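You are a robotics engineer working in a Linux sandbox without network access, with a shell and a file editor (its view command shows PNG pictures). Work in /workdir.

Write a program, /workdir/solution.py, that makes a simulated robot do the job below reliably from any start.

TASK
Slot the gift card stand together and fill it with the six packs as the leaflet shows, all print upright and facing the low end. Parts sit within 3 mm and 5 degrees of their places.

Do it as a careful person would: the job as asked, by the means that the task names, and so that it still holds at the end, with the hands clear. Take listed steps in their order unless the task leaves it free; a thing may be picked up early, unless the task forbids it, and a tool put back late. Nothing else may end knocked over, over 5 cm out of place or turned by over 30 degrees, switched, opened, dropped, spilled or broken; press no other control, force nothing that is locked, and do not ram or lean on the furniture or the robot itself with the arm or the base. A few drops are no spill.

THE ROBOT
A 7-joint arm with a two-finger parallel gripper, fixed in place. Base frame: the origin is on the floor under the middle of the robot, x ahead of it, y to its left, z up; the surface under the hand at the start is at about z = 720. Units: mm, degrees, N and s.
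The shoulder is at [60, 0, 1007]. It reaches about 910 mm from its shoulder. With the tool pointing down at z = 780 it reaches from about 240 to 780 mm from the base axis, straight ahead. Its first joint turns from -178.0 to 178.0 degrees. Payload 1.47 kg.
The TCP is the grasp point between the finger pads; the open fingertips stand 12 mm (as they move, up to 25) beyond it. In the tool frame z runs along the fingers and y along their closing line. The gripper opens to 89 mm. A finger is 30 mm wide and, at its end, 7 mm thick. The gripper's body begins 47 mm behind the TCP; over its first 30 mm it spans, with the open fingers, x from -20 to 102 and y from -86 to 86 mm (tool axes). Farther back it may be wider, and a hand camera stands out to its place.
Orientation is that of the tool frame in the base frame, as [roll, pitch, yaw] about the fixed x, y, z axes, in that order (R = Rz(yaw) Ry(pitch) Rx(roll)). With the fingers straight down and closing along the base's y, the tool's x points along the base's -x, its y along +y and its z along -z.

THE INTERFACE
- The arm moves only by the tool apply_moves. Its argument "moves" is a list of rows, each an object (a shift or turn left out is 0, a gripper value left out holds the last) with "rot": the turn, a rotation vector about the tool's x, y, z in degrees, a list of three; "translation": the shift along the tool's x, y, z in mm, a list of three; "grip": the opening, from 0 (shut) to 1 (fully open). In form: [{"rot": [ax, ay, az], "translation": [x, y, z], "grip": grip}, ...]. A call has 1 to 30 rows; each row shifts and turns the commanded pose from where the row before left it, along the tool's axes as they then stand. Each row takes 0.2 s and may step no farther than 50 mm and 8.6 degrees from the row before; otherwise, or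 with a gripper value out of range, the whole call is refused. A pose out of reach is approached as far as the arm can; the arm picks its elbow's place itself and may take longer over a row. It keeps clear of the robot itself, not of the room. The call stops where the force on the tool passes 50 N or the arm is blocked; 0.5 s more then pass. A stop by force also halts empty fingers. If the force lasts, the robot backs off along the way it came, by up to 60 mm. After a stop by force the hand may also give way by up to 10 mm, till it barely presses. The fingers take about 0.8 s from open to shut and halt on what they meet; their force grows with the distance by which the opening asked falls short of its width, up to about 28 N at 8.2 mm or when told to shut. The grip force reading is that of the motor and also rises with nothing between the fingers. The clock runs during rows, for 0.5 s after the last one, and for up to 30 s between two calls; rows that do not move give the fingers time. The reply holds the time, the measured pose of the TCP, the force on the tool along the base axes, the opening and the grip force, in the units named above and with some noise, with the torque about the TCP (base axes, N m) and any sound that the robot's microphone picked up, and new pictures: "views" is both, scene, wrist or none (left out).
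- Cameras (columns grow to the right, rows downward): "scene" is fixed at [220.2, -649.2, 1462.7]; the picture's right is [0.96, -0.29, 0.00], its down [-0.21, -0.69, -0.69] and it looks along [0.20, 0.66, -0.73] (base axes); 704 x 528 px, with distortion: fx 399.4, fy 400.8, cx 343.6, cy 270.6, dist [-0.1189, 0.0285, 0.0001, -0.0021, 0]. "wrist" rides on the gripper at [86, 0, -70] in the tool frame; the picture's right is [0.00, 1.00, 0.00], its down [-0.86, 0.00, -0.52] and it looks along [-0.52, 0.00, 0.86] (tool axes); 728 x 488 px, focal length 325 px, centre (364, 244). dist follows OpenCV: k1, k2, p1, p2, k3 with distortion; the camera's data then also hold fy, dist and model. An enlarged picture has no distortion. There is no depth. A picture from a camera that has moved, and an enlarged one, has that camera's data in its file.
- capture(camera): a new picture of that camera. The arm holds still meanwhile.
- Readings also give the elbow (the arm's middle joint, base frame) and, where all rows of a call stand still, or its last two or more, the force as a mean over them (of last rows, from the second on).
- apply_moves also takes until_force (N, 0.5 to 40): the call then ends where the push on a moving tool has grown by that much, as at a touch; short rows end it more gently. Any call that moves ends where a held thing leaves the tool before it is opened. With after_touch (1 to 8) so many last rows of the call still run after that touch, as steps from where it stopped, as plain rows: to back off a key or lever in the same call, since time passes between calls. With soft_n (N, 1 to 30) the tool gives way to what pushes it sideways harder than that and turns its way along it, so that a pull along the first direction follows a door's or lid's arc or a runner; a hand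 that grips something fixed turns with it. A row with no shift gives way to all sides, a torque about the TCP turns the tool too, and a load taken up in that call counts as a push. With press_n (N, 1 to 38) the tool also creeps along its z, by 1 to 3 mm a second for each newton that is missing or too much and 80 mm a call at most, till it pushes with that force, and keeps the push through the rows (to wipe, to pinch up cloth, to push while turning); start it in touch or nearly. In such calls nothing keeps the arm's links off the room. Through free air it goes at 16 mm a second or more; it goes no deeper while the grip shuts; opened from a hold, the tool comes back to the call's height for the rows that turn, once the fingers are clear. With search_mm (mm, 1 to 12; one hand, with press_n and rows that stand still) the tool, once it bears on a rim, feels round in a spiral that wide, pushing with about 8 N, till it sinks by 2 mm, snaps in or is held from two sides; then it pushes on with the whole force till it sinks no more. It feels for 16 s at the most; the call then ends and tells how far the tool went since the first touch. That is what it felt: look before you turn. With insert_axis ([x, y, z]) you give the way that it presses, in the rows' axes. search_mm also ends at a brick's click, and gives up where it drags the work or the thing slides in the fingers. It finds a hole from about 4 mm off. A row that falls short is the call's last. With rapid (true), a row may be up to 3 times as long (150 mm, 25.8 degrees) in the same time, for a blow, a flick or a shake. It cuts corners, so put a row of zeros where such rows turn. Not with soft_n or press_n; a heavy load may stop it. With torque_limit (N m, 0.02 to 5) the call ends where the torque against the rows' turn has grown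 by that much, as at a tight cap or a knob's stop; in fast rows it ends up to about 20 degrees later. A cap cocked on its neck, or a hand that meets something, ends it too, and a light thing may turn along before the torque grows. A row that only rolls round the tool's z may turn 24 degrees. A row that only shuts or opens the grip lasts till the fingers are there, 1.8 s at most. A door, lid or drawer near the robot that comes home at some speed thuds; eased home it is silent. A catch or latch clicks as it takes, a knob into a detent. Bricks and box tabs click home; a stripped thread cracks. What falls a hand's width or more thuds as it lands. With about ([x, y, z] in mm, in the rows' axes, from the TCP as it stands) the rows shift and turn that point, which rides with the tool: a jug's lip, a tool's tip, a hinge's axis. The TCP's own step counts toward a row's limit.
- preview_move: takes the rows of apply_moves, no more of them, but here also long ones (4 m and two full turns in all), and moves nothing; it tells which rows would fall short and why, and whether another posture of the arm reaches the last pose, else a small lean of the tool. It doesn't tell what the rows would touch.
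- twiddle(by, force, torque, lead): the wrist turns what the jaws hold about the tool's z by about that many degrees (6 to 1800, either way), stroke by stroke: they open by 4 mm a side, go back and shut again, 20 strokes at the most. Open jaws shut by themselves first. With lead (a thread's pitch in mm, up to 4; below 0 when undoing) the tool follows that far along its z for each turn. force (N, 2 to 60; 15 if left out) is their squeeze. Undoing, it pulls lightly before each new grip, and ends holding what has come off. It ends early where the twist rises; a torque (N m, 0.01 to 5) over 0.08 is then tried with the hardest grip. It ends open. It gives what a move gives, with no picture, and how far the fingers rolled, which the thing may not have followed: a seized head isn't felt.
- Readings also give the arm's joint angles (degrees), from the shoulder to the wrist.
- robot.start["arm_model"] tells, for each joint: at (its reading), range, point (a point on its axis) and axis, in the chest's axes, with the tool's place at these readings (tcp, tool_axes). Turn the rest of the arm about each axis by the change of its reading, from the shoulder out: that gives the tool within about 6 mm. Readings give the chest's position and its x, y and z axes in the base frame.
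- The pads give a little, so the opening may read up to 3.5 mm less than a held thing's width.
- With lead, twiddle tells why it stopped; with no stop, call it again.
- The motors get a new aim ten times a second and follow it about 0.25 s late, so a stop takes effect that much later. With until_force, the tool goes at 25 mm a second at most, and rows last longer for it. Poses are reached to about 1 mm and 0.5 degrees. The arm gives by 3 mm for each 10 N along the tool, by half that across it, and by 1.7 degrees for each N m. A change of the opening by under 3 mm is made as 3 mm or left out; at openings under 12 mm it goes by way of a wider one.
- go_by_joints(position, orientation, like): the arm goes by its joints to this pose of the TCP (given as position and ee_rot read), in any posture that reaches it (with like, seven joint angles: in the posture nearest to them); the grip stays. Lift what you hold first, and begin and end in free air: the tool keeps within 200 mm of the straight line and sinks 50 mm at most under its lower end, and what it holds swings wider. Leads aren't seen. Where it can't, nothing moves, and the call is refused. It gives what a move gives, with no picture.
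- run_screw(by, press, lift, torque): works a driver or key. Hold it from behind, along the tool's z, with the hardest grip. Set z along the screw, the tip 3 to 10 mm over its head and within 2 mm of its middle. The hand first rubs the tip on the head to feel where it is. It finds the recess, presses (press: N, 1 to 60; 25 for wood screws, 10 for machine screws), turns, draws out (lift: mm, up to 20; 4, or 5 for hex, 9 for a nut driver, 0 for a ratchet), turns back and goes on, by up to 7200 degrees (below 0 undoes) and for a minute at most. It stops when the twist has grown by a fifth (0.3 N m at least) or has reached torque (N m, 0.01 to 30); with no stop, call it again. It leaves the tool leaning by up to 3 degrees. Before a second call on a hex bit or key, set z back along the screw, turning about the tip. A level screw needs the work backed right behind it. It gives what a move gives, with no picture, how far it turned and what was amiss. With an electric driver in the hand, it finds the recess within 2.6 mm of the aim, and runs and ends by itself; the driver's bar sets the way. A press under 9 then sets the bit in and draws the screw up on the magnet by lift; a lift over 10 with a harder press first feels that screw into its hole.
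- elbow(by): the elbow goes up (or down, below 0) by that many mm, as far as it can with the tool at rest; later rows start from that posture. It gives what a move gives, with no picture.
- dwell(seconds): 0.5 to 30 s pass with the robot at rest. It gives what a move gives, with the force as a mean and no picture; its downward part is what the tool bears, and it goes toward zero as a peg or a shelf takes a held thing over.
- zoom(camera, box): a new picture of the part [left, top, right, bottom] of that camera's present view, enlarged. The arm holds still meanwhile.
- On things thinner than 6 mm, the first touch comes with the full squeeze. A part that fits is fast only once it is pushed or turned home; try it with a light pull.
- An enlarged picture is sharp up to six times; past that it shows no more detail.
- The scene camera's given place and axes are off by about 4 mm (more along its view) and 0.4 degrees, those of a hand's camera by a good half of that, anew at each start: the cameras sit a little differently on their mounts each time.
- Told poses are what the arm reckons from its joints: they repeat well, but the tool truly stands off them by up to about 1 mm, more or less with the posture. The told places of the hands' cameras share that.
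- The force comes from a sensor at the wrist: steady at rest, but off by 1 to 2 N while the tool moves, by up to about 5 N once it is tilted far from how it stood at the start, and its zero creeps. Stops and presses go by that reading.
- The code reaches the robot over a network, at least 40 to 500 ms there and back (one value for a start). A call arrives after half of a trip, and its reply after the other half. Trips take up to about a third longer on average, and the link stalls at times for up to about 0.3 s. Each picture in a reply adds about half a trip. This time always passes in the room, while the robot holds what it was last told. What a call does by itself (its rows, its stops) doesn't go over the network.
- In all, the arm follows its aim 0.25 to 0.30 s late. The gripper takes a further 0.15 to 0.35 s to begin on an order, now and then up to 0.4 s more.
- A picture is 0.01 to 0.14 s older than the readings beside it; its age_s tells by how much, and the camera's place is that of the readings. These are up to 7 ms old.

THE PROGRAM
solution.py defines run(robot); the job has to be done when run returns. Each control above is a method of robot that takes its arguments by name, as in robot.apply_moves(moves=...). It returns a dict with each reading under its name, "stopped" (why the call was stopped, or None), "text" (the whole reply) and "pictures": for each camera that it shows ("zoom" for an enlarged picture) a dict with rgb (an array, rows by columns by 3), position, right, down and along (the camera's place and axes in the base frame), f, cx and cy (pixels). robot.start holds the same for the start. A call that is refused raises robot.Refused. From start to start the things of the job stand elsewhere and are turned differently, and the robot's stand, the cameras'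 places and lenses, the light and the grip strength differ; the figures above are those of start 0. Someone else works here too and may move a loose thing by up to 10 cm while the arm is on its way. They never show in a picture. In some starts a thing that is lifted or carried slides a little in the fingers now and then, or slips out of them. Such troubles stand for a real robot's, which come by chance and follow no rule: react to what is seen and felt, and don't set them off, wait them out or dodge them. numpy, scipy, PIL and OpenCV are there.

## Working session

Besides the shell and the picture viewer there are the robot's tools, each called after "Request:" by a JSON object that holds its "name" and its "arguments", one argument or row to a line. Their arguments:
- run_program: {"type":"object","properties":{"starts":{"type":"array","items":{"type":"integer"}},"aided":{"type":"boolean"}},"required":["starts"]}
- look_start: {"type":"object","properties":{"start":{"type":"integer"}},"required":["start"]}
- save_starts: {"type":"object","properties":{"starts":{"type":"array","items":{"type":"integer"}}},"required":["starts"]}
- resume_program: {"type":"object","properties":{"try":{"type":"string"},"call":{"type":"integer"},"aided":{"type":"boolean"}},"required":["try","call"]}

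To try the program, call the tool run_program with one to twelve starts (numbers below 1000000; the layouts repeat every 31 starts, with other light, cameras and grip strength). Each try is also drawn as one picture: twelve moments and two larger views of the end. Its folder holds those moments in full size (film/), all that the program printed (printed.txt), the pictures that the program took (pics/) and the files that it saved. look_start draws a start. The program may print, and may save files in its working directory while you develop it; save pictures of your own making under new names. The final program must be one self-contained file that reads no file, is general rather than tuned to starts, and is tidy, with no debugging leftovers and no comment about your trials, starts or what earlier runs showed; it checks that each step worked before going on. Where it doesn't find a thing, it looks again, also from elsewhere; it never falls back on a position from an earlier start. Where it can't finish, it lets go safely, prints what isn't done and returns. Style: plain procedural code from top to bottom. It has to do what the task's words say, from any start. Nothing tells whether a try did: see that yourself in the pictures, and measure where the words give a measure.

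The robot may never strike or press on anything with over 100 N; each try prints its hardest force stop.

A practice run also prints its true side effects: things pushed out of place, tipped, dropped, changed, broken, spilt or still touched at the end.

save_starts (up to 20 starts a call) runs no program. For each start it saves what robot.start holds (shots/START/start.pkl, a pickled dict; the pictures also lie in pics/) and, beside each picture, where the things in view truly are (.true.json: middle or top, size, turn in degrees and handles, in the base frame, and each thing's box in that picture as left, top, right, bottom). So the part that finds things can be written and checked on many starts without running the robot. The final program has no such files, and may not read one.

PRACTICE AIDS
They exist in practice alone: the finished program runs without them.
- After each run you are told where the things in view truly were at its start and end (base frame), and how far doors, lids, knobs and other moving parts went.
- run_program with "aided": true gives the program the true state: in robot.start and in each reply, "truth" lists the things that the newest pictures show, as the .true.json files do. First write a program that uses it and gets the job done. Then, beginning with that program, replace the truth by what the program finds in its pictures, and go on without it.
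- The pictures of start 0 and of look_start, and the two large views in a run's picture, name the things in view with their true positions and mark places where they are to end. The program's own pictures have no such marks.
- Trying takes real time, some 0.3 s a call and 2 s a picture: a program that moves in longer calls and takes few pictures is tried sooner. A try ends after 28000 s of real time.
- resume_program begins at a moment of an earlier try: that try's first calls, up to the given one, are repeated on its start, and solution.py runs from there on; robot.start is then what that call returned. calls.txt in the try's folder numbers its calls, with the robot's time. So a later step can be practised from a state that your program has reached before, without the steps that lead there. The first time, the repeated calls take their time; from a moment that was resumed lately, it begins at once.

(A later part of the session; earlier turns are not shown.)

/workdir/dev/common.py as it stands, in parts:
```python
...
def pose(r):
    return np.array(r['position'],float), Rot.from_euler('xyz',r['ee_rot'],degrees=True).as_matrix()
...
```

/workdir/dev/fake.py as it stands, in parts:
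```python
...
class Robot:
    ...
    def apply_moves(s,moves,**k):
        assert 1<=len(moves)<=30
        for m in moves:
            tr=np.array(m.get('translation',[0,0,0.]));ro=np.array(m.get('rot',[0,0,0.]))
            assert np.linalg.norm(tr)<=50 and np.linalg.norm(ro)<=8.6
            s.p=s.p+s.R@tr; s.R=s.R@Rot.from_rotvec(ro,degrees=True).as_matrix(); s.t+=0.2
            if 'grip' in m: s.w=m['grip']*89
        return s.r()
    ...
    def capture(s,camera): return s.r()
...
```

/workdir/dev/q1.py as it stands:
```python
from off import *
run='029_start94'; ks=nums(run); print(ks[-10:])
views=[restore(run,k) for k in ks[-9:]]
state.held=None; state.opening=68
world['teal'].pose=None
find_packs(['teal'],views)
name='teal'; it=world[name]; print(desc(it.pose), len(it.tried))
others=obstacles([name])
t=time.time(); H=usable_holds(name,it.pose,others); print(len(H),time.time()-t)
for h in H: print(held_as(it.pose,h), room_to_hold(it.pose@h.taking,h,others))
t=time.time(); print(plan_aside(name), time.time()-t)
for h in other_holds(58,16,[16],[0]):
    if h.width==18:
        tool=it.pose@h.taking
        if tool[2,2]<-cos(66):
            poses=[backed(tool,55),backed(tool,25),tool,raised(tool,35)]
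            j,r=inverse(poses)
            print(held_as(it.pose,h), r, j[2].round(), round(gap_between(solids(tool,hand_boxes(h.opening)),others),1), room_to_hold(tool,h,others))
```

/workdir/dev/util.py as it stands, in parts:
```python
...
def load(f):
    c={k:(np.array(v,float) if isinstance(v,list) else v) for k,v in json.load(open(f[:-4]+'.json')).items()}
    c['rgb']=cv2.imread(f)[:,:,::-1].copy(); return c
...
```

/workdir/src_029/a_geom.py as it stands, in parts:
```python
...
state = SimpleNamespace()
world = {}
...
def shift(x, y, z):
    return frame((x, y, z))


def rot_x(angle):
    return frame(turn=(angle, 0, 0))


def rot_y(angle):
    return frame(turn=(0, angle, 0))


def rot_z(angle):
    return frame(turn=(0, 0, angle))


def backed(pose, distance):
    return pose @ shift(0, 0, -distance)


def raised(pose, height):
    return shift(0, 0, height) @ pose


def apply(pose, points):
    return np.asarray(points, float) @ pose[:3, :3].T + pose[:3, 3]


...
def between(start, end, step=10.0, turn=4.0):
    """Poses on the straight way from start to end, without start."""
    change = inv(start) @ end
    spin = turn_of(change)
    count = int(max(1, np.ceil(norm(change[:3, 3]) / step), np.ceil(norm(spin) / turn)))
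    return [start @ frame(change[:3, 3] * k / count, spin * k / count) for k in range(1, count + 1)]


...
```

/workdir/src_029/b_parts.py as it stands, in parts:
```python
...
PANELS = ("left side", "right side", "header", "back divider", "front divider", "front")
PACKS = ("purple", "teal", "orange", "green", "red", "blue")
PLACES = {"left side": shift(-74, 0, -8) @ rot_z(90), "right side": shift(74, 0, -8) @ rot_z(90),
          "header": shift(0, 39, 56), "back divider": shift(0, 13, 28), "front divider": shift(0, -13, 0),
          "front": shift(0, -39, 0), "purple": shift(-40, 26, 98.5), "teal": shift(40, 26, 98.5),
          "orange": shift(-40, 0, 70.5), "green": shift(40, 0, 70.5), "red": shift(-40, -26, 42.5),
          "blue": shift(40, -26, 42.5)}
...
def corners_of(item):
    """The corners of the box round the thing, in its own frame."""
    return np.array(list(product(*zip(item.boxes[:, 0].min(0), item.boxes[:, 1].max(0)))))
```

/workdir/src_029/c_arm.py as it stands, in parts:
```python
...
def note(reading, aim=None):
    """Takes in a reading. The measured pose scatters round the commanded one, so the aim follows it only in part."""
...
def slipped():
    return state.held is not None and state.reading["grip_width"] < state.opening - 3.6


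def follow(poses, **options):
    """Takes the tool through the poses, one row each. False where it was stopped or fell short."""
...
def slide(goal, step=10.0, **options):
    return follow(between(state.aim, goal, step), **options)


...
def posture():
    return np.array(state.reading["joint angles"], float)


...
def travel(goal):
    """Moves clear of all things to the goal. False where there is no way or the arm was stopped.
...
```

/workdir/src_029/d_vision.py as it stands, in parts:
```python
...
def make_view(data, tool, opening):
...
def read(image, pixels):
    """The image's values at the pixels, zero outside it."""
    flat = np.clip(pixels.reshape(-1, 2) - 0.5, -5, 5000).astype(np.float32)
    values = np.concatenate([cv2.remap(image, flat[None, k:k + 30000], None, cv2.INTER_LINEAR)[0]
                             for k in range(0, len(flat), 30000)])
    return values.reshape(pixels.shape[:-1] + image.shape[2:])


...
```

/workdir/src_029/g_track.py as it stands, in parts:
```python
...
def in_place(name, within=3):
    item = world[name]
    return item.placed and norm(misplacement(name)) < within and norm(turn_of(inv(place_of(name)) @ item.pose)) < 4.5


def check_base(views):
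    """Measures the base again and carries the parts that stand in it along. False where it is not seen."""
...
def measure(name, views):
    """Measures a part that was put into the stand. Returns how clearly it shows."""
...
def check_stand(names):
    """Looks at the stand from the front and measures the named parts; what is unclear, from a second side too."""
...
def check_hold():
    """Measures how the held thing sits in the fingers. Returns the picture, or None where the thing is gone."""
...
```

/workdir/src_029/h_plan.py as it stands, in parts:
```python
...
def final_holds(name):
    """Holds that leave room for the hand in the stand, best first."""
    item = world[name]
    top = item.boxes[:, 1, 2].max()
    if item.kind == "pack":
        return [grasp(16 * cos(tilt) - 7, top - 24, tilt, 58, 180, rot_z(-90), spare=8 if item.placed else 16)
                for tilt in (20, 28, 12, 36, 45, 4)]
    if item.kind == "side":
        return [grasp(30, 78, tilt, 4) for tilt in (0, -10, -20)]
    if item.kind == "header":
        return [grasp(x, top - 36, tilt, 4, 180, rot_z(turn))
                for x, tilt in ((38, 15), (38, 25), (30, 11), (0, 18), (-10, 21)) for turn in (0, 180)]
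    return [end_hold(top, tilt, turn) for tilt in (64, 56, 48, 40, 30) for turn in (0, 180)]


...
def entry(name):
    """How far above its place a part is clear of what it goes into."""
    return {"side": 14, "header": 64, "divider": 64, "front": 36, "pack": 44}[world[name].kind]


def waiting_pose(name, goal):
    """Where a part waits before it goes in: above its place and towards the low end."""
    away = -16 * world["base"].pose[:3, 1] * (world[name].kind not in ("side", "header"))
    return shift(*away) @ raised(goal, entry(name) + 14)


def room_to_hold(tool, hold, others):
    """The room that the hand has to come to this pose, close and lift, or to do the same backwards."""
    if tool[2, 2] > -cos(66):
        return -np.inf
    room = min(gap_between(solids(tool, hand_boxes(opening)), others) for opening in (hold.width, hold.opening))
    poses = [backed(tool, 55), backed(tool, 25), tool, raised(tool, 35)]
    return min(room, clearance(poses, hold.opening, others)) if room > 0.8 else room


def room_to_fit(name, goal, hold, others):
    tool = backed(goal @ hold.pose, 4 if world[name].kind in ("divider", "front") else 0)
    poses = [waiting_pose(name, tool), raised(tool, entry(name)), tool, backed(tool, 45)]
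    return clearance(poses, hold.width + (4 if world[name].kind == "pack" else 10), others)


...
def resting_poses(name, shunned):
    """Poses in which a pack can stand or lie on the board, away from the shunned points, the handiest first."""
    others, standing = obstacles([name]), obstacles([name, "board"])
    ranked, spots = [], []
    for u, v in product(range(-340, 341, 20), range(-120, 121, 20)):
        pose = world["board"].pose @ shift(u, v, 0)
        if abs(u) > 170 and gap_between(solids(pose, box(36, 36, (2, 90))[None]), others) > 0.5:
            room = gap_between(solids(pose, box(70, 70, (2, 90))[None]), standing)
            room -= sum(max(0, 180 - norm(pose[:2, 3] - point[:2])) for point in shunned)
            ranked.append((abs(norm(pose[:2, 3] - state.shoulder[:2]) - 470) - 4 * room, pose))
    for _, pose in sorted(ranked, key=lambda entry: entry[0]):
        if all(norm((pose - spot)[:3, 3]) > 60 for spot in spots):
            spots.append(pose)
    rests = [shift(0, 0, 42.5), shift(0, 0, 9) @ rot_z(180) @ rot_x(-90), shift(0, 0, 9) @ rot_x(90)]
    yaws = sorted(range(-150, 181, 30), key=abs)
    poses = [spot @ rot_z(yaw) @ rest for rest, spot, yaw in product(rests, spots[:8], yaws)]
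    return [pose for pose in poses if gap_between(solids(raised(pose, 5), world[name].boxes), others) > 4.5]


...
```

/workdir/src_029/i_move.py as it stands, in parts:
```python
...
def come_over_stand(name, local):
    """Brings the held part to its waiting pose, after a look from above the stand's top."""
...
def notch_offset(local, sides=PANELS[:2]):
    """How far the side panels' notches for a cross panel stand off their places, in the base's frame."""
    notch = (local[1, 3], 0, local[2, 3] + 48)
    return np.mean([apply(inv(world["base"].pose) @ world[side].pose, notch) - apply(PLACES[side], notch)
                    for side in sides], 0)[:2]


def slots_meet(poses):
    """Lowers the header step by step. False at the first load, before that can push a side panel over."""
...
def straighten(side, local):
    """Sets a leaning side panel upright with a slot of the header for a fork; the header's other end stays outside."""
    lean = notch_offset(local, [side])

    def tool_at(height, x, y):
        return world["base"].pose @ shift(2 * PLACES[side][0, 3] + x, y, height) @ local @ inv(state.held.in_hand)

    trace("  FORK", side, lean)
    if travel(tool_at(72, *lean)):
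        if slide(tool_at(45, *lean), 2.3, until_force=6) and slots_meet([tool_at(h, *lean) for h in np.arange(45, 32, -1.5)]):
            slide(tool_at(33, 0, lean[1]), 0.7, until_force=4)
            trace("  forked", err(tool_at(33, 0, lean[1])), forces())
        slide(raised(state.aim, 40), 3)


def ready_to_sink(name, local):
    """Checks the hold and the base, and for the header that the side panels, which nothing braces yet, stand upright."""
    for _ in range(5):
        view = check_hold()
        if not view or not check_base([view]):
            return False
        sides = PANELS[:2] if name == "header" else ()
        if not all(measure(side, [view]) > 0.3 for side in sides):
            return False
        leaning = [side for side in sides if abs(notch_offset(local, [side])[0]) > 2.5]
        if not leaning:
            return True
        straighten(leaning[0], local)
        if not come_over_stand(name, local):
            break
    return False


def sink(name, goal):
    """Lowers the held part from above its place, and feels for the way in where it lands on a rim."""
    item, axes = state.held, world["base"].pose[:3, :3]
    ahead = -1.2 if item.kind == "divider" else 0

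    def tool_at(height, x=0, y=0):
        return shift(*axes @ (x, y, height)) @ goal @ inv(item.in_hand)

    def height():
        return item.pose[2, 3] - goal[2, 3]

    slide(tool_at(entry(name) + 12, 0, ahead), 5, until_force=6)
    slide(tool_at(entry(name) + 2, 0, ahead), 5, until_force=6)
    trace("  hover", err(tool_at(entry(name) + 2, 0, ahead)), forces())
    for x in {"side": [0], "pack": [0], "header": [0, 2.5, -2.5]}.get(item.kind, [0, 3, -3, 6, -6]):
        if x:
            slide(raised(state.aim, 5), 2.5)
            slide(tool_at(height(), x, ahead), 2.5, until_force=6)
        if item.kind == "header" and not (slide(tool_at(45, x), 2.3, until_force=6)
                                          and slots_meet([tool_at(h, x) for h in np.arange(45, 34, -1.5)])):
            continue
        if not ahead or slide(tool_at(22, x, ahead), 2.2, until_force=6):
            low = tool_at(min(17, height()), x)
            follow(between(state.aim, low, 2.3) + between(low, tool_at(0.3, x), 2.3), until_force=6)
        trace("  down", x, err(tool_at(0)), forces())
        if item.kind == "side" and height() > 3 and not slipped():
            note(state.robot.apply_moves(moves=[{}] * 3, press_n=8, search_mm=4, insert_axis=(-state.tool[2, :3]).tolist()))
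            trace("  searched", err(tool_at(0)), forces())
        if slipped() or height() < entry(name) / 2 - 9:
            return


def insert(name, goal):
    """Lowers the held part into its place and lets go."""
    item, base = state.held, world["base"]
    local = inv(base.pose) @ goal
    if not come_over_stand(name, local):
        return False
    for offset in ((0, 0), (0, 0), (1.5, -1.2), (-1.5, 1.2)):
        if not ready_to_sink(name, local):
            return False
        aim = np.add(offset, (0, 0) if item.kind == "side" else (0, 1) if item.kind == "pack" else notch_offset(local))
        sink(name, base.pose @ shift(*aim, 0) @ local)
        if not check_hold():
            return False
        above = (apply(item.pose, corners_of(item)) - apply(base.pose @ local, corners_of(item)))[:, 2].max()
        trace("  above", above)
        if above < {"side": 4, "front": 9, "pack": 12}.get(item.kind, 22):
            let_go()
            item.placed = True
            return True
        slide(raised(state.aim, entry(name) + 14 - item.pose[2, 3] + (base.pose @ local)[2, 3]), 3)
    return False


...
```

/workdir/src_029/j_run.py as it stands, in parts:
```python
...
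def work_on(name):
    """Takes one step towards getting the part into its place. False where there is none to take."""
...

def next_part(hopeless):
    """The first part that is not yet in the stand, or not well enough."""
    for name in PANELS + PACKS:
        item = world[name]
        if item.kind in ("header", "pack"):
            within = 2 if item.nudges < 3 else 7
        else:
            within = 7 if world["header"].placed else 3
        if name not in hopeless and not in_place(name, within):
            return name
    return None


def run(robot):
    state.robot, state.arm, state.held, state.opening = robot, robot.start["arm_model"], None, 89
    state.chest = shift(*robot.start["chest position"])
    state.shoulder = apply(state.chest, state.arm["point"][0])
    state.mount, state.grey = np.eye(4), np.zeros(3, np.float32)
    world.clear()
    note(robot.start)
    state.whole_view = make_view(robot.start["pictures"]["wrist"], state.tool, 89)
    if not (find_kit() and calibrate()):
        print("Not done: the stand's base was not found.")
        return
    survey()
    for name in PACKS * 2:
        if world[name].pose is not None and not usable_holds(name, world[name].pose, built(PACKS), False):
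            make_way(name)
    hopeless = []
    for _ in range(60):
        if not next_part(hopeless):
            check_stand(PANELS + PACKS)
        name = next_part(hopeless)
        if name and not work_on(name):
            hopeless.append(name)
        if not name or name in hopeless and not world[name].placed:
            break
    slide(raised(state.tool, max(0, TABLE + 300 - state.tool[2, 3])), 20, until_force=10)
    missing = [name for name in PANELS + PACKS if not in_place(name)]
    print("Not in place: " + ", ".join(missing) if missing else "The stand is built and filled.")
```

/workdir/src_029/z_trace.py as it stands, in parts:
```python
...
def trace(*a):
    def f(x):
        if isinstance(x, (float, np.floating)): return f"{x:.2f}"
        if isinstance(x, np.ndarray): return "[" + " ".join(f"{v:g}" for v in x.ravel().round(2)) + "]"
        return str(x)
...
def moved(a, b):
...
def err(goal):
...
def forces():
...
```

```bash
cd /workdir; python3 - <<'E'
import re
def sub(f,a,b):
    s=open(f).read(); assert s.count(a)==1,(f,a,s.count(a)); open(f,'w').write(s.replace(a,b))
sub('src/h_plan.py','''def room_to_hold(''','''def dipped(pose):
    """A side panel's pose turned about the lower corner of its high end, so that this corner leads."""
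    return pose @ shift(52, 0, 0) @ rot_y(6) @ shift(-52, 0, 0)


def room_to_hold(''')
sub('src/h_plan.py','''    poses = [waiting_pose(name, tool), raised(tool, entry(name)), tool, backed(tool, 45)]
''','''    entering = dipped(goal) @ hold.pose if world[name].kind == "side" else tool
    poses = [waiting_pose(name, tool), raised(entering, entry(name)), tool, backed(tool, 45)]
''')
sub('src/h_plan.py','''    rests = [shift(0, 0, 42.5), shift(0, 0, 9) @ rot_z(180) @ rot_x(-90), shift(0, 0, 9) @ rot_x(90)]
''','''    rests = [shift(0, 0, 42.5), shift(0, 0, 9) @ rot_z(180) @ rot_x(-90), shift(0, 0, 9) @ rot_x(90),
             shift(0, 0, 29) @ rot_y(90), shift(0, 0, 29) @ rot_y(-90)]
''')
sub('src/i_move.py','''def sink(name, goal):
    """Lowers the held part from above its place, and feels for the way in where it lands on a rim."""''','''def seat_side(goal):
    """Lowers a side panel corner first, feels for its groove and then for the groove's end, and levels it there."""
    item, axes = state.held, world["base"].pose[:3, :3]

    def tool_at(x, y, height, pose=dipped(goal)):
        return shift(*axes @ (x, y, height)) @ pose @ inv(item.in_hand)

    for x in (0, 0.7, -0.7, 1.4, -1.4, 2.1, -2.1):
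        slide(tool_at(x, -3, 12), 3, until_force=6)
        entered = slide(tool_at(x, -3, 2), 1.2, until_force=3)
        trace("  corner", x, err(tool_at(0, 0, 0)), forces())
        if slipped():
            return
        if entered:
            slide(tool_at(x, 2.5, 2), 0.5, until_force=2.5)
            trace("  end", err(tool_at(0, 0, 0)), forces())
            y = axes[:, 1] @ (apply(item.pose, (52, 0, 0)) - apply(goal, (52, 0, 0))) - 0.7
            follow(between(state.aim, tool_at(x, y, 0.3, goal), turn=0.7), until_force=6)
            trace("  down", err(tool_at(0, 0, 0, goal)), forces())
            return


def sink(name, goal):
    """Lowers a cross panel or a pack from above its place, and feels for the way in where it lands on a rim."""''')
sub('src/i_move.py','{"side": [0], "pack": [0], "header"','{"pack": [0], "header"')
sub('src/i_move.py','''        if item.kind == "side" and height() > 3 and not slipped():
            note(state.robot.apply_moves(moves=[{}] * 3, press_n=8, search_mm=4, insert_axis=(-state.tool[2, :3]).tolist()))
            trace("  searched", err(tool_at(0)), forces())
''','')
sub('src/i_move.py','''        aim = np.add(offset, (0, 0) if item.kind == "side" else (0, 1) if item.kind == "pack" else notch_offset(local))
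        sink(name, base.pose @ shift(*aim, 0) @ local)
''','''        if item.kind == "side":
            seat_side(base.pose @ local)
        else:
            aim = np.add(offset, (0, 1) if item.kind == "pack" else notch_offset(local))
            sink(name, base.pose @ shift(*aim, 0) @ local)
''')
sub('src/i_move.py','''    if travel(tool_at(72, *lean)):
        if slide(tool_at(45, *lean), 2.3, until_force=6) and slots_meet([tool_at(h, *lean) for h in np.arange(45, 32, -1.5)]):
            slide(tool_at(33, 0, lean[1]), 0.7, until_force=4)
            trace("  forked", err(tool_at(33, 0, lean[1])), forces())
        slide(raised(state.aim, 40), 3)
''','''    if not travel(tool_at(72, *lean)):
        return False
    steps = [tool_at(height, *lean) for height in np.arange(45, 32, -1.5)]
    if slide(steps[0], 2.3, until_force=6) and slots_meet(steps):
        slide(tool_at(33, 0, lean[1]), 0.7, until_force=4)
        trace("  forked", err(tool_at(33, 0, lean[1])), forces())
    return slide(raised(state.aim, 40), 3)
''')
sub('src/i_move.py','''        sides = PANELS[:2] if name == "header" else ()
        if not all(measure(side, [view]) > 0.3 for side in sides):
            return False
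        leaning = [side for side in sides if abs(notch_offset(local, [side])[0]) > 2.5]
        if not leaning:
            return True
        straighten(leaning[0], local)
        if not come_over_stand(name, local):
            break
''','''        if name != "header":
            return True
        if not all(measure(side, [view]) > 0.3 for side in PANELS[:2]):
            return False
        lean, side = max((abs(notch_offset(local, [side])[0]), side) for side in PANELS[:2])
        if lean < 2.5 or not straighten(side, local):
            return lean < 5.3 and come_over_stand(name, local) if lean >= 2.5 else True
        if not come_over_stand(name, local):
            break
''')
sub('src/i_move.py','''        if lean < 2.5 or not straighten(side, local):
            return lean < 5.3 and come_over_stand(name, local) if lean >= 2.5 else True
        if not come_over_stand(name, local):
            break
''','''        if lean < 2.5:
            return True
        reached = straighten(side, local)
        if not come_over_stand(name, local):
            return False
        if not reached:
            return lean < 5.3
''')
E
cat > dev/z_probe.py <<'E'
def _run(robot):
    import glob
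    state.robot, state.held, state.opening = robot, None, 4
    best = None
    for run, n, m in (('029_start97', 89, 94), ('029_start104', 57, 62), ('029_start100', 57, 61), ('029_start95', 59, 64), ('029_start94', 79, 84)):
        S = pickle.load(open(f'/workdir/runs/{run}/shots.pkl', 'rb'))
        d = norm(S[n]['tool'][:3, 3] - robot.start['position'])
        if best is None or d < best[0]: best = (d, run, S[n], S[m])
    d, run, a, b = best
    world.clear(); world.update({k: SimpleNamespace(**v) for k, v in b['world'].items()})
    name = b['held'][0]; item = state.held = world[name]; state.mount = b['mount']; state.grey = b['grey']
    note(robot.start)
    state.whole_view = make_view(robot.capture(camera='wrist')['pictures']['wrist'], state.tool, 4)
    base = world['base']; local = PLACES[name]
    rng = np.random.default_rng(1)
    for k in range(10):
        e = rng.uniform(-1, 1, 3) * (1, 2, 0.6) * (k > 0)
        ready_to_sink(name, local); b0 = base.pose
        seat_side(base.pose @ shift(e[0], e[1], 0) @ local @ rot_z(e[2]))
        v = check_hold(); check_base([v])
        above = (apply(item.pose, corners_of(item)) - apply(base.pose @ local, corners_of(item)))[:, 2].max()
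        trace('TEST', e, 'above', above, 'base moved', moved(b0, base.pose))
        slide(raised(state.aim, 28 - item.pose[2, 3] + (base.pose @ local)[2, 3]), 3)
    print('\n'.join(l for l in _log if 'TEST' in l))
E
bash dev/mk.sh dev/z_probe.py; cd dev; python3 q1.py | head -8
```

```text
1873 solution.py
[324, 336, 339, 342, 346, 349, 352, 355, 358, 361]
  found teal 0.7945439691216811 [-313.9, 94.4, 35.9] [-85.6, 37.1, 95.8]
print teal [0.   0.   1.   0.71] 2 True
[293.21, 701.65, 765.09, -65.13, -62.95, -86.81] 0
3 0.18828964233398438
w18 z[-1.0, 0.0, -0.0] cam[-0.0, 0.0, 1.0] plumb13 34.32508480643545
w18 z[-0.97, 0.0, 0.26] cam[0.3, 0.0, 1.0] plumb26 29.029128238328866
w18 z[-0.97, 0.0, 0.26] cam[-0.3, 0.0, -1.0] plumb26 0.9
```

Request:
{"name": "resume_program", "arguments": {
  "try": "029_start97",
  "call": 89
}}

```text
start 97: the program ran to its end; ended at 377 s after 129 calls; force stops 0; side effects: cs cheek1 is still touched; picture: runs/033_start97/film.png
truly, at the start (base frame, mm): stepped side panel middle [477.0, 258.0, 789.0], turned -45.0 degrees; stepped side panel middle [510.0, 225.0, 789.0], turned -45.0 degrees; low front panel middle [542.0, 193.0, 747.0], turned -135.0 degrees; divider panel middle [575.0, 160.0, 761.0], turned -135.0 degrees; divider panel middle [607.0, 128.0, 761.0], turned -135.0 degrees; tall header panel middle [640.0, 95.0, 805.0], turned -135.0 degrees; gift card pack middle [279.0, 485.0, 771.0], turned 13.0 degrees; gift card pack middle [361.0, 519.0, 771.0], turned -123.0 degrees; gift card pack middle [243.0, 411.0, 771.0], turned 41.0 degrees; gift card pack middle [468.0, 521.0, 771.0], turned 75.0 degrees; gift card pack middle [166.0, 467.0, 771.0], turned 105.0 degrees; gift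 card pack middle [377.0, 624.0, 771.0], turned 168.0 degrees
truly, at the end (base frame, mm): stepped side panel middle [361.0, 431.0, 797.0], turned -45.0 degrees; stepped side panel middle [466.0, 326.0, 826.0], turned -45.0 degrees; low front panel middle [542.0, 193.0, 747.0], turned -135.0 degrees; divider panel middle [575.0, 160.0, 761.0], turned -135.0 degrees; divider panel middle [607.0, 128.0, 761.0], turned -135.0 degrees; tall header panel middle [640.0, 95.0, 805.0], turned -135.0 degrees; gift card pack middle [279.0, 485.0, 771.0], turned 13.0 degrees; gift card pack middle [361.0, 519.0, 771.0], turned -123.0 degrees; gift card pack middle [243.0, 412.0, 771.0], turned 41.0 degrees; gift card pack middle [467.0, 521.0, 771.0], turned 75.0 degrees; gift card pack middle [166.0, 467.0, 771.0], turned 105.0 degrees; gift card pack middle [377.0, 624.0, 771.0], turned 168.0 degrees; stepped stand base middle [414.0, 378.0, 771.0], turned -45.0 degrees; card stand kit board middle [414.0, 378.0, 732.0], turned -45.0 degrees
 171.8 #11 TEST [0 0 -0] above 1.60 base moved [-0.3, 0.1, -0.1] [-0.0, 0.0, 0.1]
 197.7 #26 TEST [0.9 -0.75 -0.09] above 0.59 base moved [-0.1, 0.1, 0.0] [-0.0, 0.0, -0.0]
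 216.6 #37 TEST [0.66 -0.36 0.06] above 1.17 base moved [-0.1, 0.5, -0.1] [-0.0, -0.0, 0.0]
 235.4 #48 TEST [-0.94 1.01 0.05] above 0.88 base moved [-0.1, 0.2, -0.1] [-0.0, 0.0, 0.0]
 254.1 #59 TEST [-0.34 1.15 -0.24] above 0.65 base moved [-0.1, 0.1, -0.1] [-0.0, -0.0, 0.0]
 276.9 #72 TEST [-0.09 -1.46 -0.12] above 0.61 base moved [-0.0, 0.1, -0.1] [-0.0, -0.0, 0.0]
 295.8 #83 TEST [-0.59 -0.95 0.3] above 1.35 base moved [-0.3, 0.2, 0.1] [-0.0, 0.0, 0.0]
 324.5 #100 TEST [-0.44 -0.06 0.58] above 1.78 base moved [-0.2, 0.1, -0.3] [-0.0, -0.0, 0.0]
 349.2 #115 TEST [0.92 0.9 0.05] above 1.43 base moved [-0.2, -0.0, -0.0] [-0.0, -0.0, 0.1]
 371.3 #128 TEST [-0.45 -1.36 0.56] above 1.78 base moved [0.0, 0.4, 0.2] [-0.0, -0.0, -0.0]
real 392 {'capture': 1, 'zoom': 49, 'apply_moves': 300}
```

Request:
{"name": "resume_program", "arguments": {
  "try": "029_start104",
  "call": 57
}}

```text
start 104: the program ran to its end; ended at 318 s after 127 calls; force stops 0; side effects: cs cheek0 is still touched; picture: runs/034_start104/film.png
truly, at the start (base frame, mm): stepped side panel middle [470.0, -205.0, 789.0], turned -90.0 degrees; stepped side panel middle [470.0, -251.0, 789.0], turned -90.0 degrees; low front panel middle [470.0, -297.0, 747.0], turned -180.0 degrees; divider panel middle [470.0, -343.0, 761.0], turned -180.0 degrees; divider panel middle [470.0, -389.0, 761.0], turned -180.0 degrees; tall header panel middle [470.0, -435.0, 805.0], turned -180.0 degrees; gift card pack middle [718.0, 114.0, 762.0], turned -129.0 degrees; gift card pack middle [698.0, -23.0, 734.0], turned -37.0 degrees; gift card pack middle [413.0, 70.0, 771.0], turned 125.0 degrees; gift card pack middle [717.0, 310.0, 762.0], turned -118.0 degrees; gift card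 pack middle [437.0, 349.0, 729.0], turned -138.0 degrees; gift card pack middle [540.0, 88.0, 771.0], turned -70.0 degrees; stepped stand base middle [510.0, -75.0, 771.0], turned -90.0 degrees; card stand kit board middle [510.0, -75.0, 732.0], turned -90.0 degrees
truly, at the end (base frame, mm): stepped side panel middle [510.0, -1.0, 825.0], turned -89.0 degrees; stepped side panel middle [470.0, -251.0, 789.0], turned -90.0 degrees; low front panel middle [470.0, -297.0, 747.0], turned 180.0 degrees; divider panel middle [470.0, -343.0, 761.0], turned 180.0 degrees; divider panel middle [470.0, -389.0, 761.0], turned 180.0 degrees; tall header panel middle [470.0, -435.0, 805.0], turned 180.0 degrees; gift card pack middle [718.0, 114.0, 762.0], turned -129.0 degrees; gift card pack middle [699.0, -23.0, 734.0], turned -37.0 degrees; gift card pack middle [413.0, 70.0, 771.0], turned 125.0 degrees; gift card pack middle [717.0, 310.0, 762.0], turned -118.0 degrees; gift card pack middle [437.0, 349.0, 729.0], turned -138.0 degrees; gift card pack middle [540.0, 88.0, 771.0], turned -70.0 degrees; stepped stand base middle [510.0, -75.0, 771.0], turned -90.0 degrees; card stand kit board middle [510.0, -75.0, 732.0], turned -90.0 degrees; card stand leaflet middle [911.0, 130.0, 853.0], turned -89.0 degrees
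 129.8 #21 TEST [0 0 -0] above 19.05 base moved [0.0, 0.3, -0.0] [-0.0, 0.0, 0.0]
 146.4 #32 TEST [0.9 -0.75 -0.09] above 1.56 base moved [0.0, 0.2, -0.2] [-0.0, -0.0, 0.0]
 164.6 #43 TEST [0.66 -0.36 0.06] above 0.99 base moved [0.3, 0.3, -0.3] [-0.0, 0.0, -0.1]
 185.9 #56 TEST [-0.94 1.01 0.05] above 3.61 base moved [-0.3, -0.1, 0.1] [-0.0, -0.0, -0.0]
 209.1 #67 TEST [-0.34 1.15 -0.24] above 4.67 base moved [-0.2, 0.1, 0.2] [-0.0, 0.0, -0.1]
 232.1 #78 TEST [-0.09 -1.46 -0.12] above 1.71 base moved [-0.3, 0.1, -0.2] [-0.0, 0.0, -0.0]
 252.8 #91 TEST [-0.59 -0.95 0.3] above 1.72 base moved [0.2, 0.0, -0.0] [-0.0, -0.0, -0.0]
 271.3 #102 TEST [-0.44 -0.06 0.58] above 1.92 base moved [-0.0, -0.0, 0.3] [-0.0, -0.0, -0.0]
 289.6 #113 TEST [0.92 0.9 0.05] above 1.77 base moved [-0.0, 0.4, -0.2] [-0.0, -0.0, -0.1]
 312.0 #126 TEST [-0.45 -1.36 0.56] above 1.30 base moved [0.2, 0.1, -0.1] [-0.0, -0.0, -0.0]
real 401 {'capture': 1, 'zoom': 39, 'apply_moves': 305}
```

```bash
cd /workdir; grep -E "corner|  end|down|TEST" runs/034_start104/log.txt | cut -c1-125 | head -60; echo; grep -E "corner|  end|down|TEST" runs/033_start97/log.txt | cut -c1-125 | head -16
```

```text
 110.6 #6   corner 0 e[-0.7, -2.6, 7.4] r[0.4, -0.1, 0.0] F[0.1, -0.0, 0.1] T[0.02, 0.02, 0.0] w4.1 STOP
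 113.8 #8   corner 0.70 e[1.1, -2.8, 7.4] r[-0.3, -0.1, 0.0] F[-0.1, -0.0, 0.2] T[0.02, -0.0, 0.0] w4.1 STOP
 117.0 #10   corner -0.70 e[-0.6, -2.8, 7.5] r[0.1, 0.3, 0.1] F[-0.0, -0.2, -0.1] T[0.04, -0.01, 0.01] w4.1 STOP
 120.2 #12   corner 1.40 e[1.0, -3.1, 7.4] r[-0.3, -0.1, 0.0] F[-0.0, -0.1, 0.2] T[-0.01, 0.0, 0.01] w4.1 STOP
 123.5 #14   corner -1.40 e[-1.0, -3.6, 7.4] r[0.5, -0.1, 0.1] F[0.2, 0.2, 0.3] T[-0.02, 0.03, 0.0] w4.1 STOP
 126.5 #16   corner 2.10 e[1.5, -2.9, 7.3] r[-0.3, 0.0, 0.1] F[0.0, 0.0, 0.0] T[-0.02, -0.02, 0.01] w4.1 STOP
 129.8 #18   corner -2.10 e[-1.6, -2.7, 7.3] r[-0.2, 0.0, -0.3] F[-0.1, 0.2, 0.2] T[-0.02, -0.02, -0.0] w4.1 STOP
 129.8 #21 TEST [0 0 -0] above 19.05 base moved [0.0, 0.3, -0.0] [-0.0, 0.0, 0.0]
 140.6 #27   corner 0 e[0.2, -3.3, 2.1] r[0.1, 0.0, -0.1] F[-0.1, 0.3, -0.3] T[-0.04, -0.02, 0.01] w4.1 
 143.8 #28   end e[0.1, 1.9, 1.7] r[-0.2, 0.0, -0.1] F[0.2, -1.7, -0.2] T[-0.14, 0.01, 0.01] w4.1 
 146.4 #29   down e[0.4, 1.4, 0.6] r[0.5, -0.0, 0.1] F[-0.4, 0.7, 2.3] T[0.18, -0.01, -0.01] w4.1 
 146.4 #32 TEST [0.9 -0.75 -0.09] above 1.56 base moved [0.0, 0.2, -0.2] [-0.0, -0.0, 0.0]
 158.6 #38   corner 0 e[-0.1, -3.1, 1.9] r[0.2, 0.1, 0.3] F[0.2, -0.1, -0.2] T[0.03, 0.01, 0.01] w4.1 
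 161.8 #39   end e[0.1, 2.1, 1.6] r[-0.4, 0.1, -0.2] F[0.1, -0.8, -0.0] T[0.0, 0.01, 0.0] w4.1 STOP
 164.6 #40   down e[-0.2, 0.4, 0.8] r[0.1, -0.2, -0.2] F[0.1, 0.9, -0.1] T[0.09, -0.0, 0.01] w4.1 
 164.6 #43 TEST [0.66 -0.36 0.06] above 0.99 base moved [0.3, 0.3, -0.3] [-0.0, 0.0, -0.1]
 175.9 #49   corner 0 e[-0.0, -2.8, 8.9] r[0.1, 0.1, 0.1] F[-0.1, 0.1, 0.3] T[-0.0, -0.02, 0.01] w4.1 STOP
 179.7 #51   corner 0.70 e[0.8, -3.1, 2.0] r[0.0, 0.1, 0.1] F[-0.2, 0.2, -0.1] T[-0.02, -0.03, 0.01] w4.1 
 182.9 #52   end e[0.8, 1.8, 1.1] r[-0.2, 0.1, 0.1] F[-0.3, -1.7, 0.5] T[-0.11, -0.06, -0.0] w4.1 
 185.9 #53   down e[1.2, 1.7, 1.0] r[0.4, -0.1, 0.1] F[-0.5, -0.2, 3.7] T[0.03, -0.02, 0.01] w4.1 
 185.9 #56 TEST [-0.94 1.01 0.05] above 3.61 base moved [-0.3, -0.1, 0.1] [-0.0, -0.0, -0.0]
 203.5 #62   corner 0 e[-0.4, -3.0, 1.6] r[-0.3, 0.1, -0.1] F[0.1, -0.2, -0.0] T[0.03, -0.0, 0.0] w4.1 
 206.5 #63   end e[-0.3, 2.0, 2.4] r[-0.0, 0.1, -0.0] F[0.1, -1.9, 0.2] T[-0.15, 0.01, 0.0] w4.1 
 209.1 #64   down e[-0.4, 1.6, 1.3] r[0.1, 0.0, -0.0] F[0.6, 0.3, 2.1] T[0.15, -0.0, 0.0] w4.1 
 209.1 #67 TEST [-0.34 1.15 -0.24] above 4.67 base moved [-0.2, 0.1, 0.2] [-0.0, 0.0, -0.1]
 226.4 #73   corner 0 e[0.0, -2.4, 1.3] r[-0.1, 0.0, -0.2] F[-0.2, 0.3, -0.2] T[-0.03, -0.03, 0.01] w4.1 
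 229.5 #74   end e[0.4, 3.0, 1.2] r[-0.4, 0.0, -0.2] F[0.1, -1.7, -0.1] T[-0.14, -0.02, 0.01] w4.1 
 232.1 #75   down e[0.1, 2.7, 1.0] r[0.3, -0.1, 0.3] F[0.4, 0.5, 1.9] T[0.15, -0.02, -0.01] w4.1 
 232.1 #78 TEST [-0.09 -1.46 -0.12] above 1.71 base moved [-0.3, 0.1, -0.2] [-0.0, 0.0, -0.0]
 243.1 #84   corner 0 e[-0.6, -2.4, 8.4] r[-0.1, -0.0, -0.0] F[-0.2, -0.2, 0.5] T[0.04, -0.01, 0.01] w4.1 STOP
 247.0 #86   corner 0.70 e[1.2, -3.9, 1.6] r[-0.1, -0.0, -0.1] F[-0.0, -0.1, -0.4] T[0.03, -0.01, -0.0] w4.1 
 250.2 #87   end e[1.0, 1.6, 1.6] r[0.2, -0.0, -0.1] F[0.2, -1.1, -0.2] T[-0.12, -0.01, -0.01] w4.1 
 252.8 #88   down e[0.9, 1.7, 0.7] r[-0.0, -0.1, -0.0] F[0.1, 0.2, 0.8] T[0.07, -0.06, -0.0] w4.1 
 252.8 #91 TEST [-0.59 -0.95 0.3] above 1.72 base moved [0.2, 0.0, -0.0] [-0.0, -0.0, -0.0]
 265.6 #97   corner 0 e[0.1, -2.9, 2.7] r[0.2, -0.0, -0.2] F[-0.0, -0.2, -0.2] T[0.03, -0.02, 0.01] w4.1 
 268.6 #98   end e[0.4, 1.7, 2.7] r[-0.1, -0.0, 0.3] F[0.1, -1.7, 0.4] T[-0.19, -0.03, -0.0] w4.1 
 271.3 #99   down e[0.4, 0.9, 0.7] r[0.2, 0.2, 0.0] F[0.5, 0.3, 1.9] T[0.13, -0.06, -0.03] w4.1 
 271.3 #102 TEST [-0.44 -0.06 0.58] above 1.92 base moved [-0.0, -0.0, 0.3] [-0.0, -0.0, -0.0]
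 284.5 #108   corner 0 e[0.3, -3.0, 2.3] r[0.1, -0.0, 0.1] F[0.2, 0.0, -0.4] T[0.01, 0.02, 0.0] w4.1 
 287.0 #109   end e[0.2, 0.1, 1.7] r[-0.1, -0.0, 0.1] F[0.2, -1.4, -0.0] T[-0.04, 0.01, 0.0] w4.1 STOP
 289.6 #110   down e[-0.1, -0.0, 0.8] r[-0.2, -0.1, 0.1] F[0.1, 0.2, -0.2] T[0.06, -0.0, -0.0] w4.1 
 289.6 #113 TEST [0.92 0.9 0.05] above 1.77 base moved [-0.0, 0.4, -0.2] [-0.0, -0.0, -0.1]
 302.3 #119   corner 0 e[-0.1, -3.1, 7.8] r[0.2, 0.0, -0.1] F[0.3, -0.1, 0.4] T[-0.01, 0.03, 0.0] w4.1 STOP
 306.2 #121   corner 0.70 e[0.6, -3.1, 2.1] r[-0.1, -0.3, -0.1] F[-0.2, -0.1, -0.3] T[0.03, -0.03, 0.01] w4.1 
 309.4 #122   end e[1.1, 2.6, 1.7] r[-0.2, 0.1, -0.1] F[-0.0, -1.6, 0.3] T[-0.15, -0.02, 0.0] w4.1 
 312.0 #123   down e[0.5, 2.6, 0.0] r[-0.3, 0.0, -0.1] F[-0.1, -0.1, -0.0] T[0.05, -0.03, -0.0] w4.1 
 312.0 #126 TEST [-0.45 -1.36 0.56] above 1.30 base moved [0.2, 0.1, -0.1] [-0.0, -0.0, -0.0]

 165.5 #6   corner 0 e[-0.2, -3.3, 1.9] r[0.1, 0.0, -0.1] F[0.3, 0.1, 0.2] T[-0.01, 0.04, 0.0] w4.0 
 168.9 #7   end e[0.1, 2.2, 2.3] r[-0.4, 0.1, -0.1] F[0.3, 0.3, -0.5] T[-0.1, 0.04, -0.0] w4.0 STOP
 171.8 #8   down e[-0.1, 0.7, 0.6] r[-0.1, -0.0, -0.0] F[-0.1, 1.1, -0.2] T[-0.08, -0.01, -0.0] w4.0 
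 171.8 #11 TEST [0 0 -0] above 1.60 base moved [-0.3, 0.1, -0.1] [-0.0, 0.0, 0.1]
 184.5 #17   corner 0 e[0.3, -2.2, 7.1] r[0.1, -0.0, -0.2] F[0.4, 0.1, 0.6] T[-0.01, 0.06, 0.0] w4.0 STOP
 188.0 #19   corner 0.70 e[0.4, -3.7, 7.5] r[0.1, -0.0, 0.3] F[0.6, 0.1, 0.5] T[-0.04, 0.09, 0.0] w4.0 STOP
 191.9 #21   corner -0.70 e[-0.8, -2.6, 2.2] r[0.1, -0.0, -0.2] F[0.5, 0.4, 0.3] T[-0.04, 0.08, 0.0] w4.0 
 195.0 #22   end e[-0.4, 1.5, 2.0] r[-0.2, -0.0, -0.2] F[0.2, -0.2, -0.1] T[-0.02, 0.05, 0.0] w4.0 STOP
 197.7 #23   down e[-0.4, 0.8, -0.1] r[-0.2, 0.0, -0.1] F[0.4, 0.1, 0.4] T[-0.01, 0.04, 0.01] w4.0 
 197.7 #26 TEST [0.9 -0.75 -0.09] above 0.59 base moved [-0.1, 0.1, 0.0] [-0.0, 0.0, -0.0]
 210.9 #32   corner 0 e[0.3, -3.5, 1.3] r[0.1, 0.1, 0.3] F[0.1, 0.4, 0.5] T[-0.04, 0.07, -0.01] w4.0 
 213.9 #33   end e[0.3, 0.9, 2.2] r[-0.0, 0.1, 0.3] F[0.2, -0.8, 0.5] T[-0.14, 0.06, -0.01] w4.0 STOP
 216.6 #34   down e[0.1, 0.4, 0.4] r[0.1, -0.0, -0.3] F[-0.1, 0.5, 0.1] T[0.01, 0.06, 0.01] w4.0 
 216.6 #37 TEST [0.66 -0.36 0.06] above 1.17 base moved [-0.1, 0.5, -0.1] [-0.0, -0.0, 0.0]
 229.8 #43   corner 0 e[-0.0, -3.2, 1.0] r[-0.0, -0.3, -0.2] F[1.1, -0.1, -0.1] T[0.01, 0.12, 0.0] w4.0 
 232.5 #44   end e[0.4, -0.1, 2.1] r[-0.4, 0.0, 0.3] F[0.1, 0.0, 0.2] T[-0.08, 0.02, -0.0] w4.0 STOP
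```

```bash
cd /workdir; python3 - <<'E'
def sub(f,a,b):
    s=open(f).read(); assert s.count(a)==1,(f,a,s.count(a)); open(f,'w').write(s.replace(a,b))
sub('src/i_move.py','(0, 0.7, -0.7, 1.4, -1.4, 2.1, -2.1)','(0, 0.6, -0.6, 0.3, -0.3, 1.2, -1.2, 0.9, -0.9, 1.8, -1.8)')
sub('src/i_move.py','slide(tool_at(x, 2.5, 2), 0.5, until_force=2.5)','slide(tool_at(x, 1.8, 2), 0.5, until_force=2)')
sub('src/i_move.py','apply(goal, (52, 0, 0))) - 0.7','apply(goal, (52, 0, 0))) - 1')
sub('src/i_move.py','{"side": 4, "front": 9','{"side": 5.5, "front": 9')
E
cd dev; python3 q1.py | sed -n 9p | cut -c1-600; W=150 ./lg.sh 029_start82 112 150 | grep -v -E "  hold |gripped|released|standoff" | head -30;  W=150 ./lg.sh 029_start103 195 235 | head -40
```

```text
(namespace(pose=array([[-1.83697020e-16,  0.00000000e+00, -1.00000000e+00,
 224.5 #114 hold 0.75 [0.6,0,0.4] [0,0,0.1]
 224.5 #114 above 1.34
 237.9 #120 placed left side 0.59 [-0.2,-0.1,0] [-0.2,0,-0.1]
 237.9 #120 placed right side 0.61 [0.4,0,0] [-3.8,0,-0.1]
 246.2 #123 placed left side 0.62 [-0.3,0.2,0] [-0.1,0,0.1]
 246.2 #123 placed right side 0.59 [0.2,-0.2,0.3] [-3.9,0.1,-0.1]
 246.2 #123 PART right side w4 z[0,0,-1] cam[-1,0,0] plumb4
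 272.4 #136 hold 0.74 [0.4,0.7,-0.4] [0,0,0.6]
 278.2 #140 hold 0.75 [0,-0.5,0.8] [-0.1,-0.1,-0.2]
 287.5 #143 down 0 e[0.1,0.2,0.6] r[-0.2,0.1,0] F[0.5,0.4,-0.3] T[0.03,0.06,-0.01] w4.0 
 287.5 #146 hold 0.75 [0.2,0.3,-0.3] [0.1,-0.1,0.1]
 287.5 #146 above 0.48
 346.4 #199 standoff 0.88 [-0.3,-0.6,0] [-0.5,0,0]
 353.8 #202 gripped 4.10 26.40
 368.9 #210 droop [60,60] [0 -29.01 -31.89] [-16.89 -7.23] 0.00
 368.9 #210 drooped [-16.89 -7.23]
 372.5 #214 droop [60,60] [0 -1.19 1.54] [-4.22 2.31] 0.00
 372.5 #214 drooped [-4.22 2.31]
 #217 touch r15
 381.3 #217 down 0 e[0.4,-0.8,40] r[0.2,0.1,0.1] F[0.4,0.6,1.6] T[-0.02,0.15,-0.04] w4.1 STOP
 390.6 #221 down 3 e[2.8,-0.2,0.1] r[0,0.2,0] F[0.5,0.4,0.7] T[-0.05,0.15,-0.06] w4.1 
 390.6 #224 droop [60,60] [0 0.7 1.4] [0 0.57] 0.00
 390.6 #224 drooped [0 0.57]
 390.6 #224 above 0.06
 403.0 #231 placed left side 0.59 [-0.6,0.4,0.1] [-0.2,-0.1,-0.2]
 403.0 #231 placed right side 0.64 [-0.3,0.4,0] [-0.3,0,-0.1]
 403.0 #231 placed front divider 0.85 [1.3,0.1,0.2] [0,0,0]
 403.0 #231 placed header 0.83 [-1.3,-0.1,0.2] [0,0,0.2]
 403.0 #231 PART front w4 z[-0.5,0,-0.87] cam[-0.9,0,0.5] plumb30
 412.2 #235 standoff 0.94 [-0.4,-0.5,0] [0.1,0,0.1]
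```

```bash
cd /workdir; python3 - <<'E'
def sub(f,a,b):
    s=open(f).read(); assert s.count(a)==1,(f,a,s.count(a)); open(f,'w').write(s.replace(a,b))
sub('src/j_run.py','''def next_part(hopeless):
    """The first part that is not yet in the stand, or not well enough."""
    for name in PANELS + PACKS:
''','''def next_part(stuck):
    """The first part that is not yet in the stand, or not well enough. One that was stuck gets a last turn at the end."""
    for name in sorted(PANELS + PACKS, key=stuck.count):
''')
sub('src/j_run.py','if name not in hopeless and not in_place(name, within):','if stuck.count(name) < 2 and not in_place(name, within):')
sub('src/j_run.py','''    hopeless = []
    for _ in range(60):
        if not next_part(hopeless):
            check_stand(PANELS + PACKS)
        name = next_part(hopeless)
        if name and not work_on(name):
            hopeless.append(name)
        if not name or name in hopeless and not world[name].placed:
            break
''','''    stuck = []
    for _ in range(70):
        if not next_part(stuck):
            check_stand(PANELS + PACKS)
        name = next_part(stuck)
        if name and not work_on(name):
            stuck.append(name)
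        if not name or name in stuck and name in PANELS and not world[name].placed:
            break
''')
E
cat > dev/z_drop.py <<'E'
_ABORT = 1900
_follow, _swing, _take = follow, swing, take
_drop = dict(at=None, n=0, rng=None)
def take(name, hold):
    ok = _take(name, hold)
    if _drop['rng'] is None: _drop['rng'] = np.random.default_rng(int(abs(state.mount[0, 3]) * 1e4))
    r = _drop['rng']
    _drop['at'] = r.integers(1, 6) if ok and name in PACKS and _drop['n'] < 5 and r.random() < 0.6 else None
    return ok
def _due():
    if _drop['at'] is None or not state.held or slipped(): return False
    _drop['at'] -= 1
    return _drop['at'] < 0
def _release():
    _drop['at'] = None; _drop['n'] += 1; w = state.opening
    trace('TEST DROP', (inv(world['board'].pose) @ state.held.pose)[:3, 3].round())
    state.robot.apply_moves(moves=[{'grip': min(1, (w + 6) / 89)}, {}, {}])
    r = state.robot.apply_moves(moves=[{'grip': max(0, w - 7) / 89}, {}]); r['stopped'] = 'test'; note(r)
    return False
def follow(poses, **o):
    if _due():
        poses = list(poses); _follow(poses[:_drop['rng'].integers(1, len(poses) + 1)], **o); return _release()
    return _follow(poses, **o)
def swing(joints):
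    if _due():
        _swing(posture() + _drop['rng'].random() * (joints - posture())); return _release()
    return _swing(joints)
E
bash dev/mk.sh dev/z_drop.py
```

```text
1876 solution.py
```

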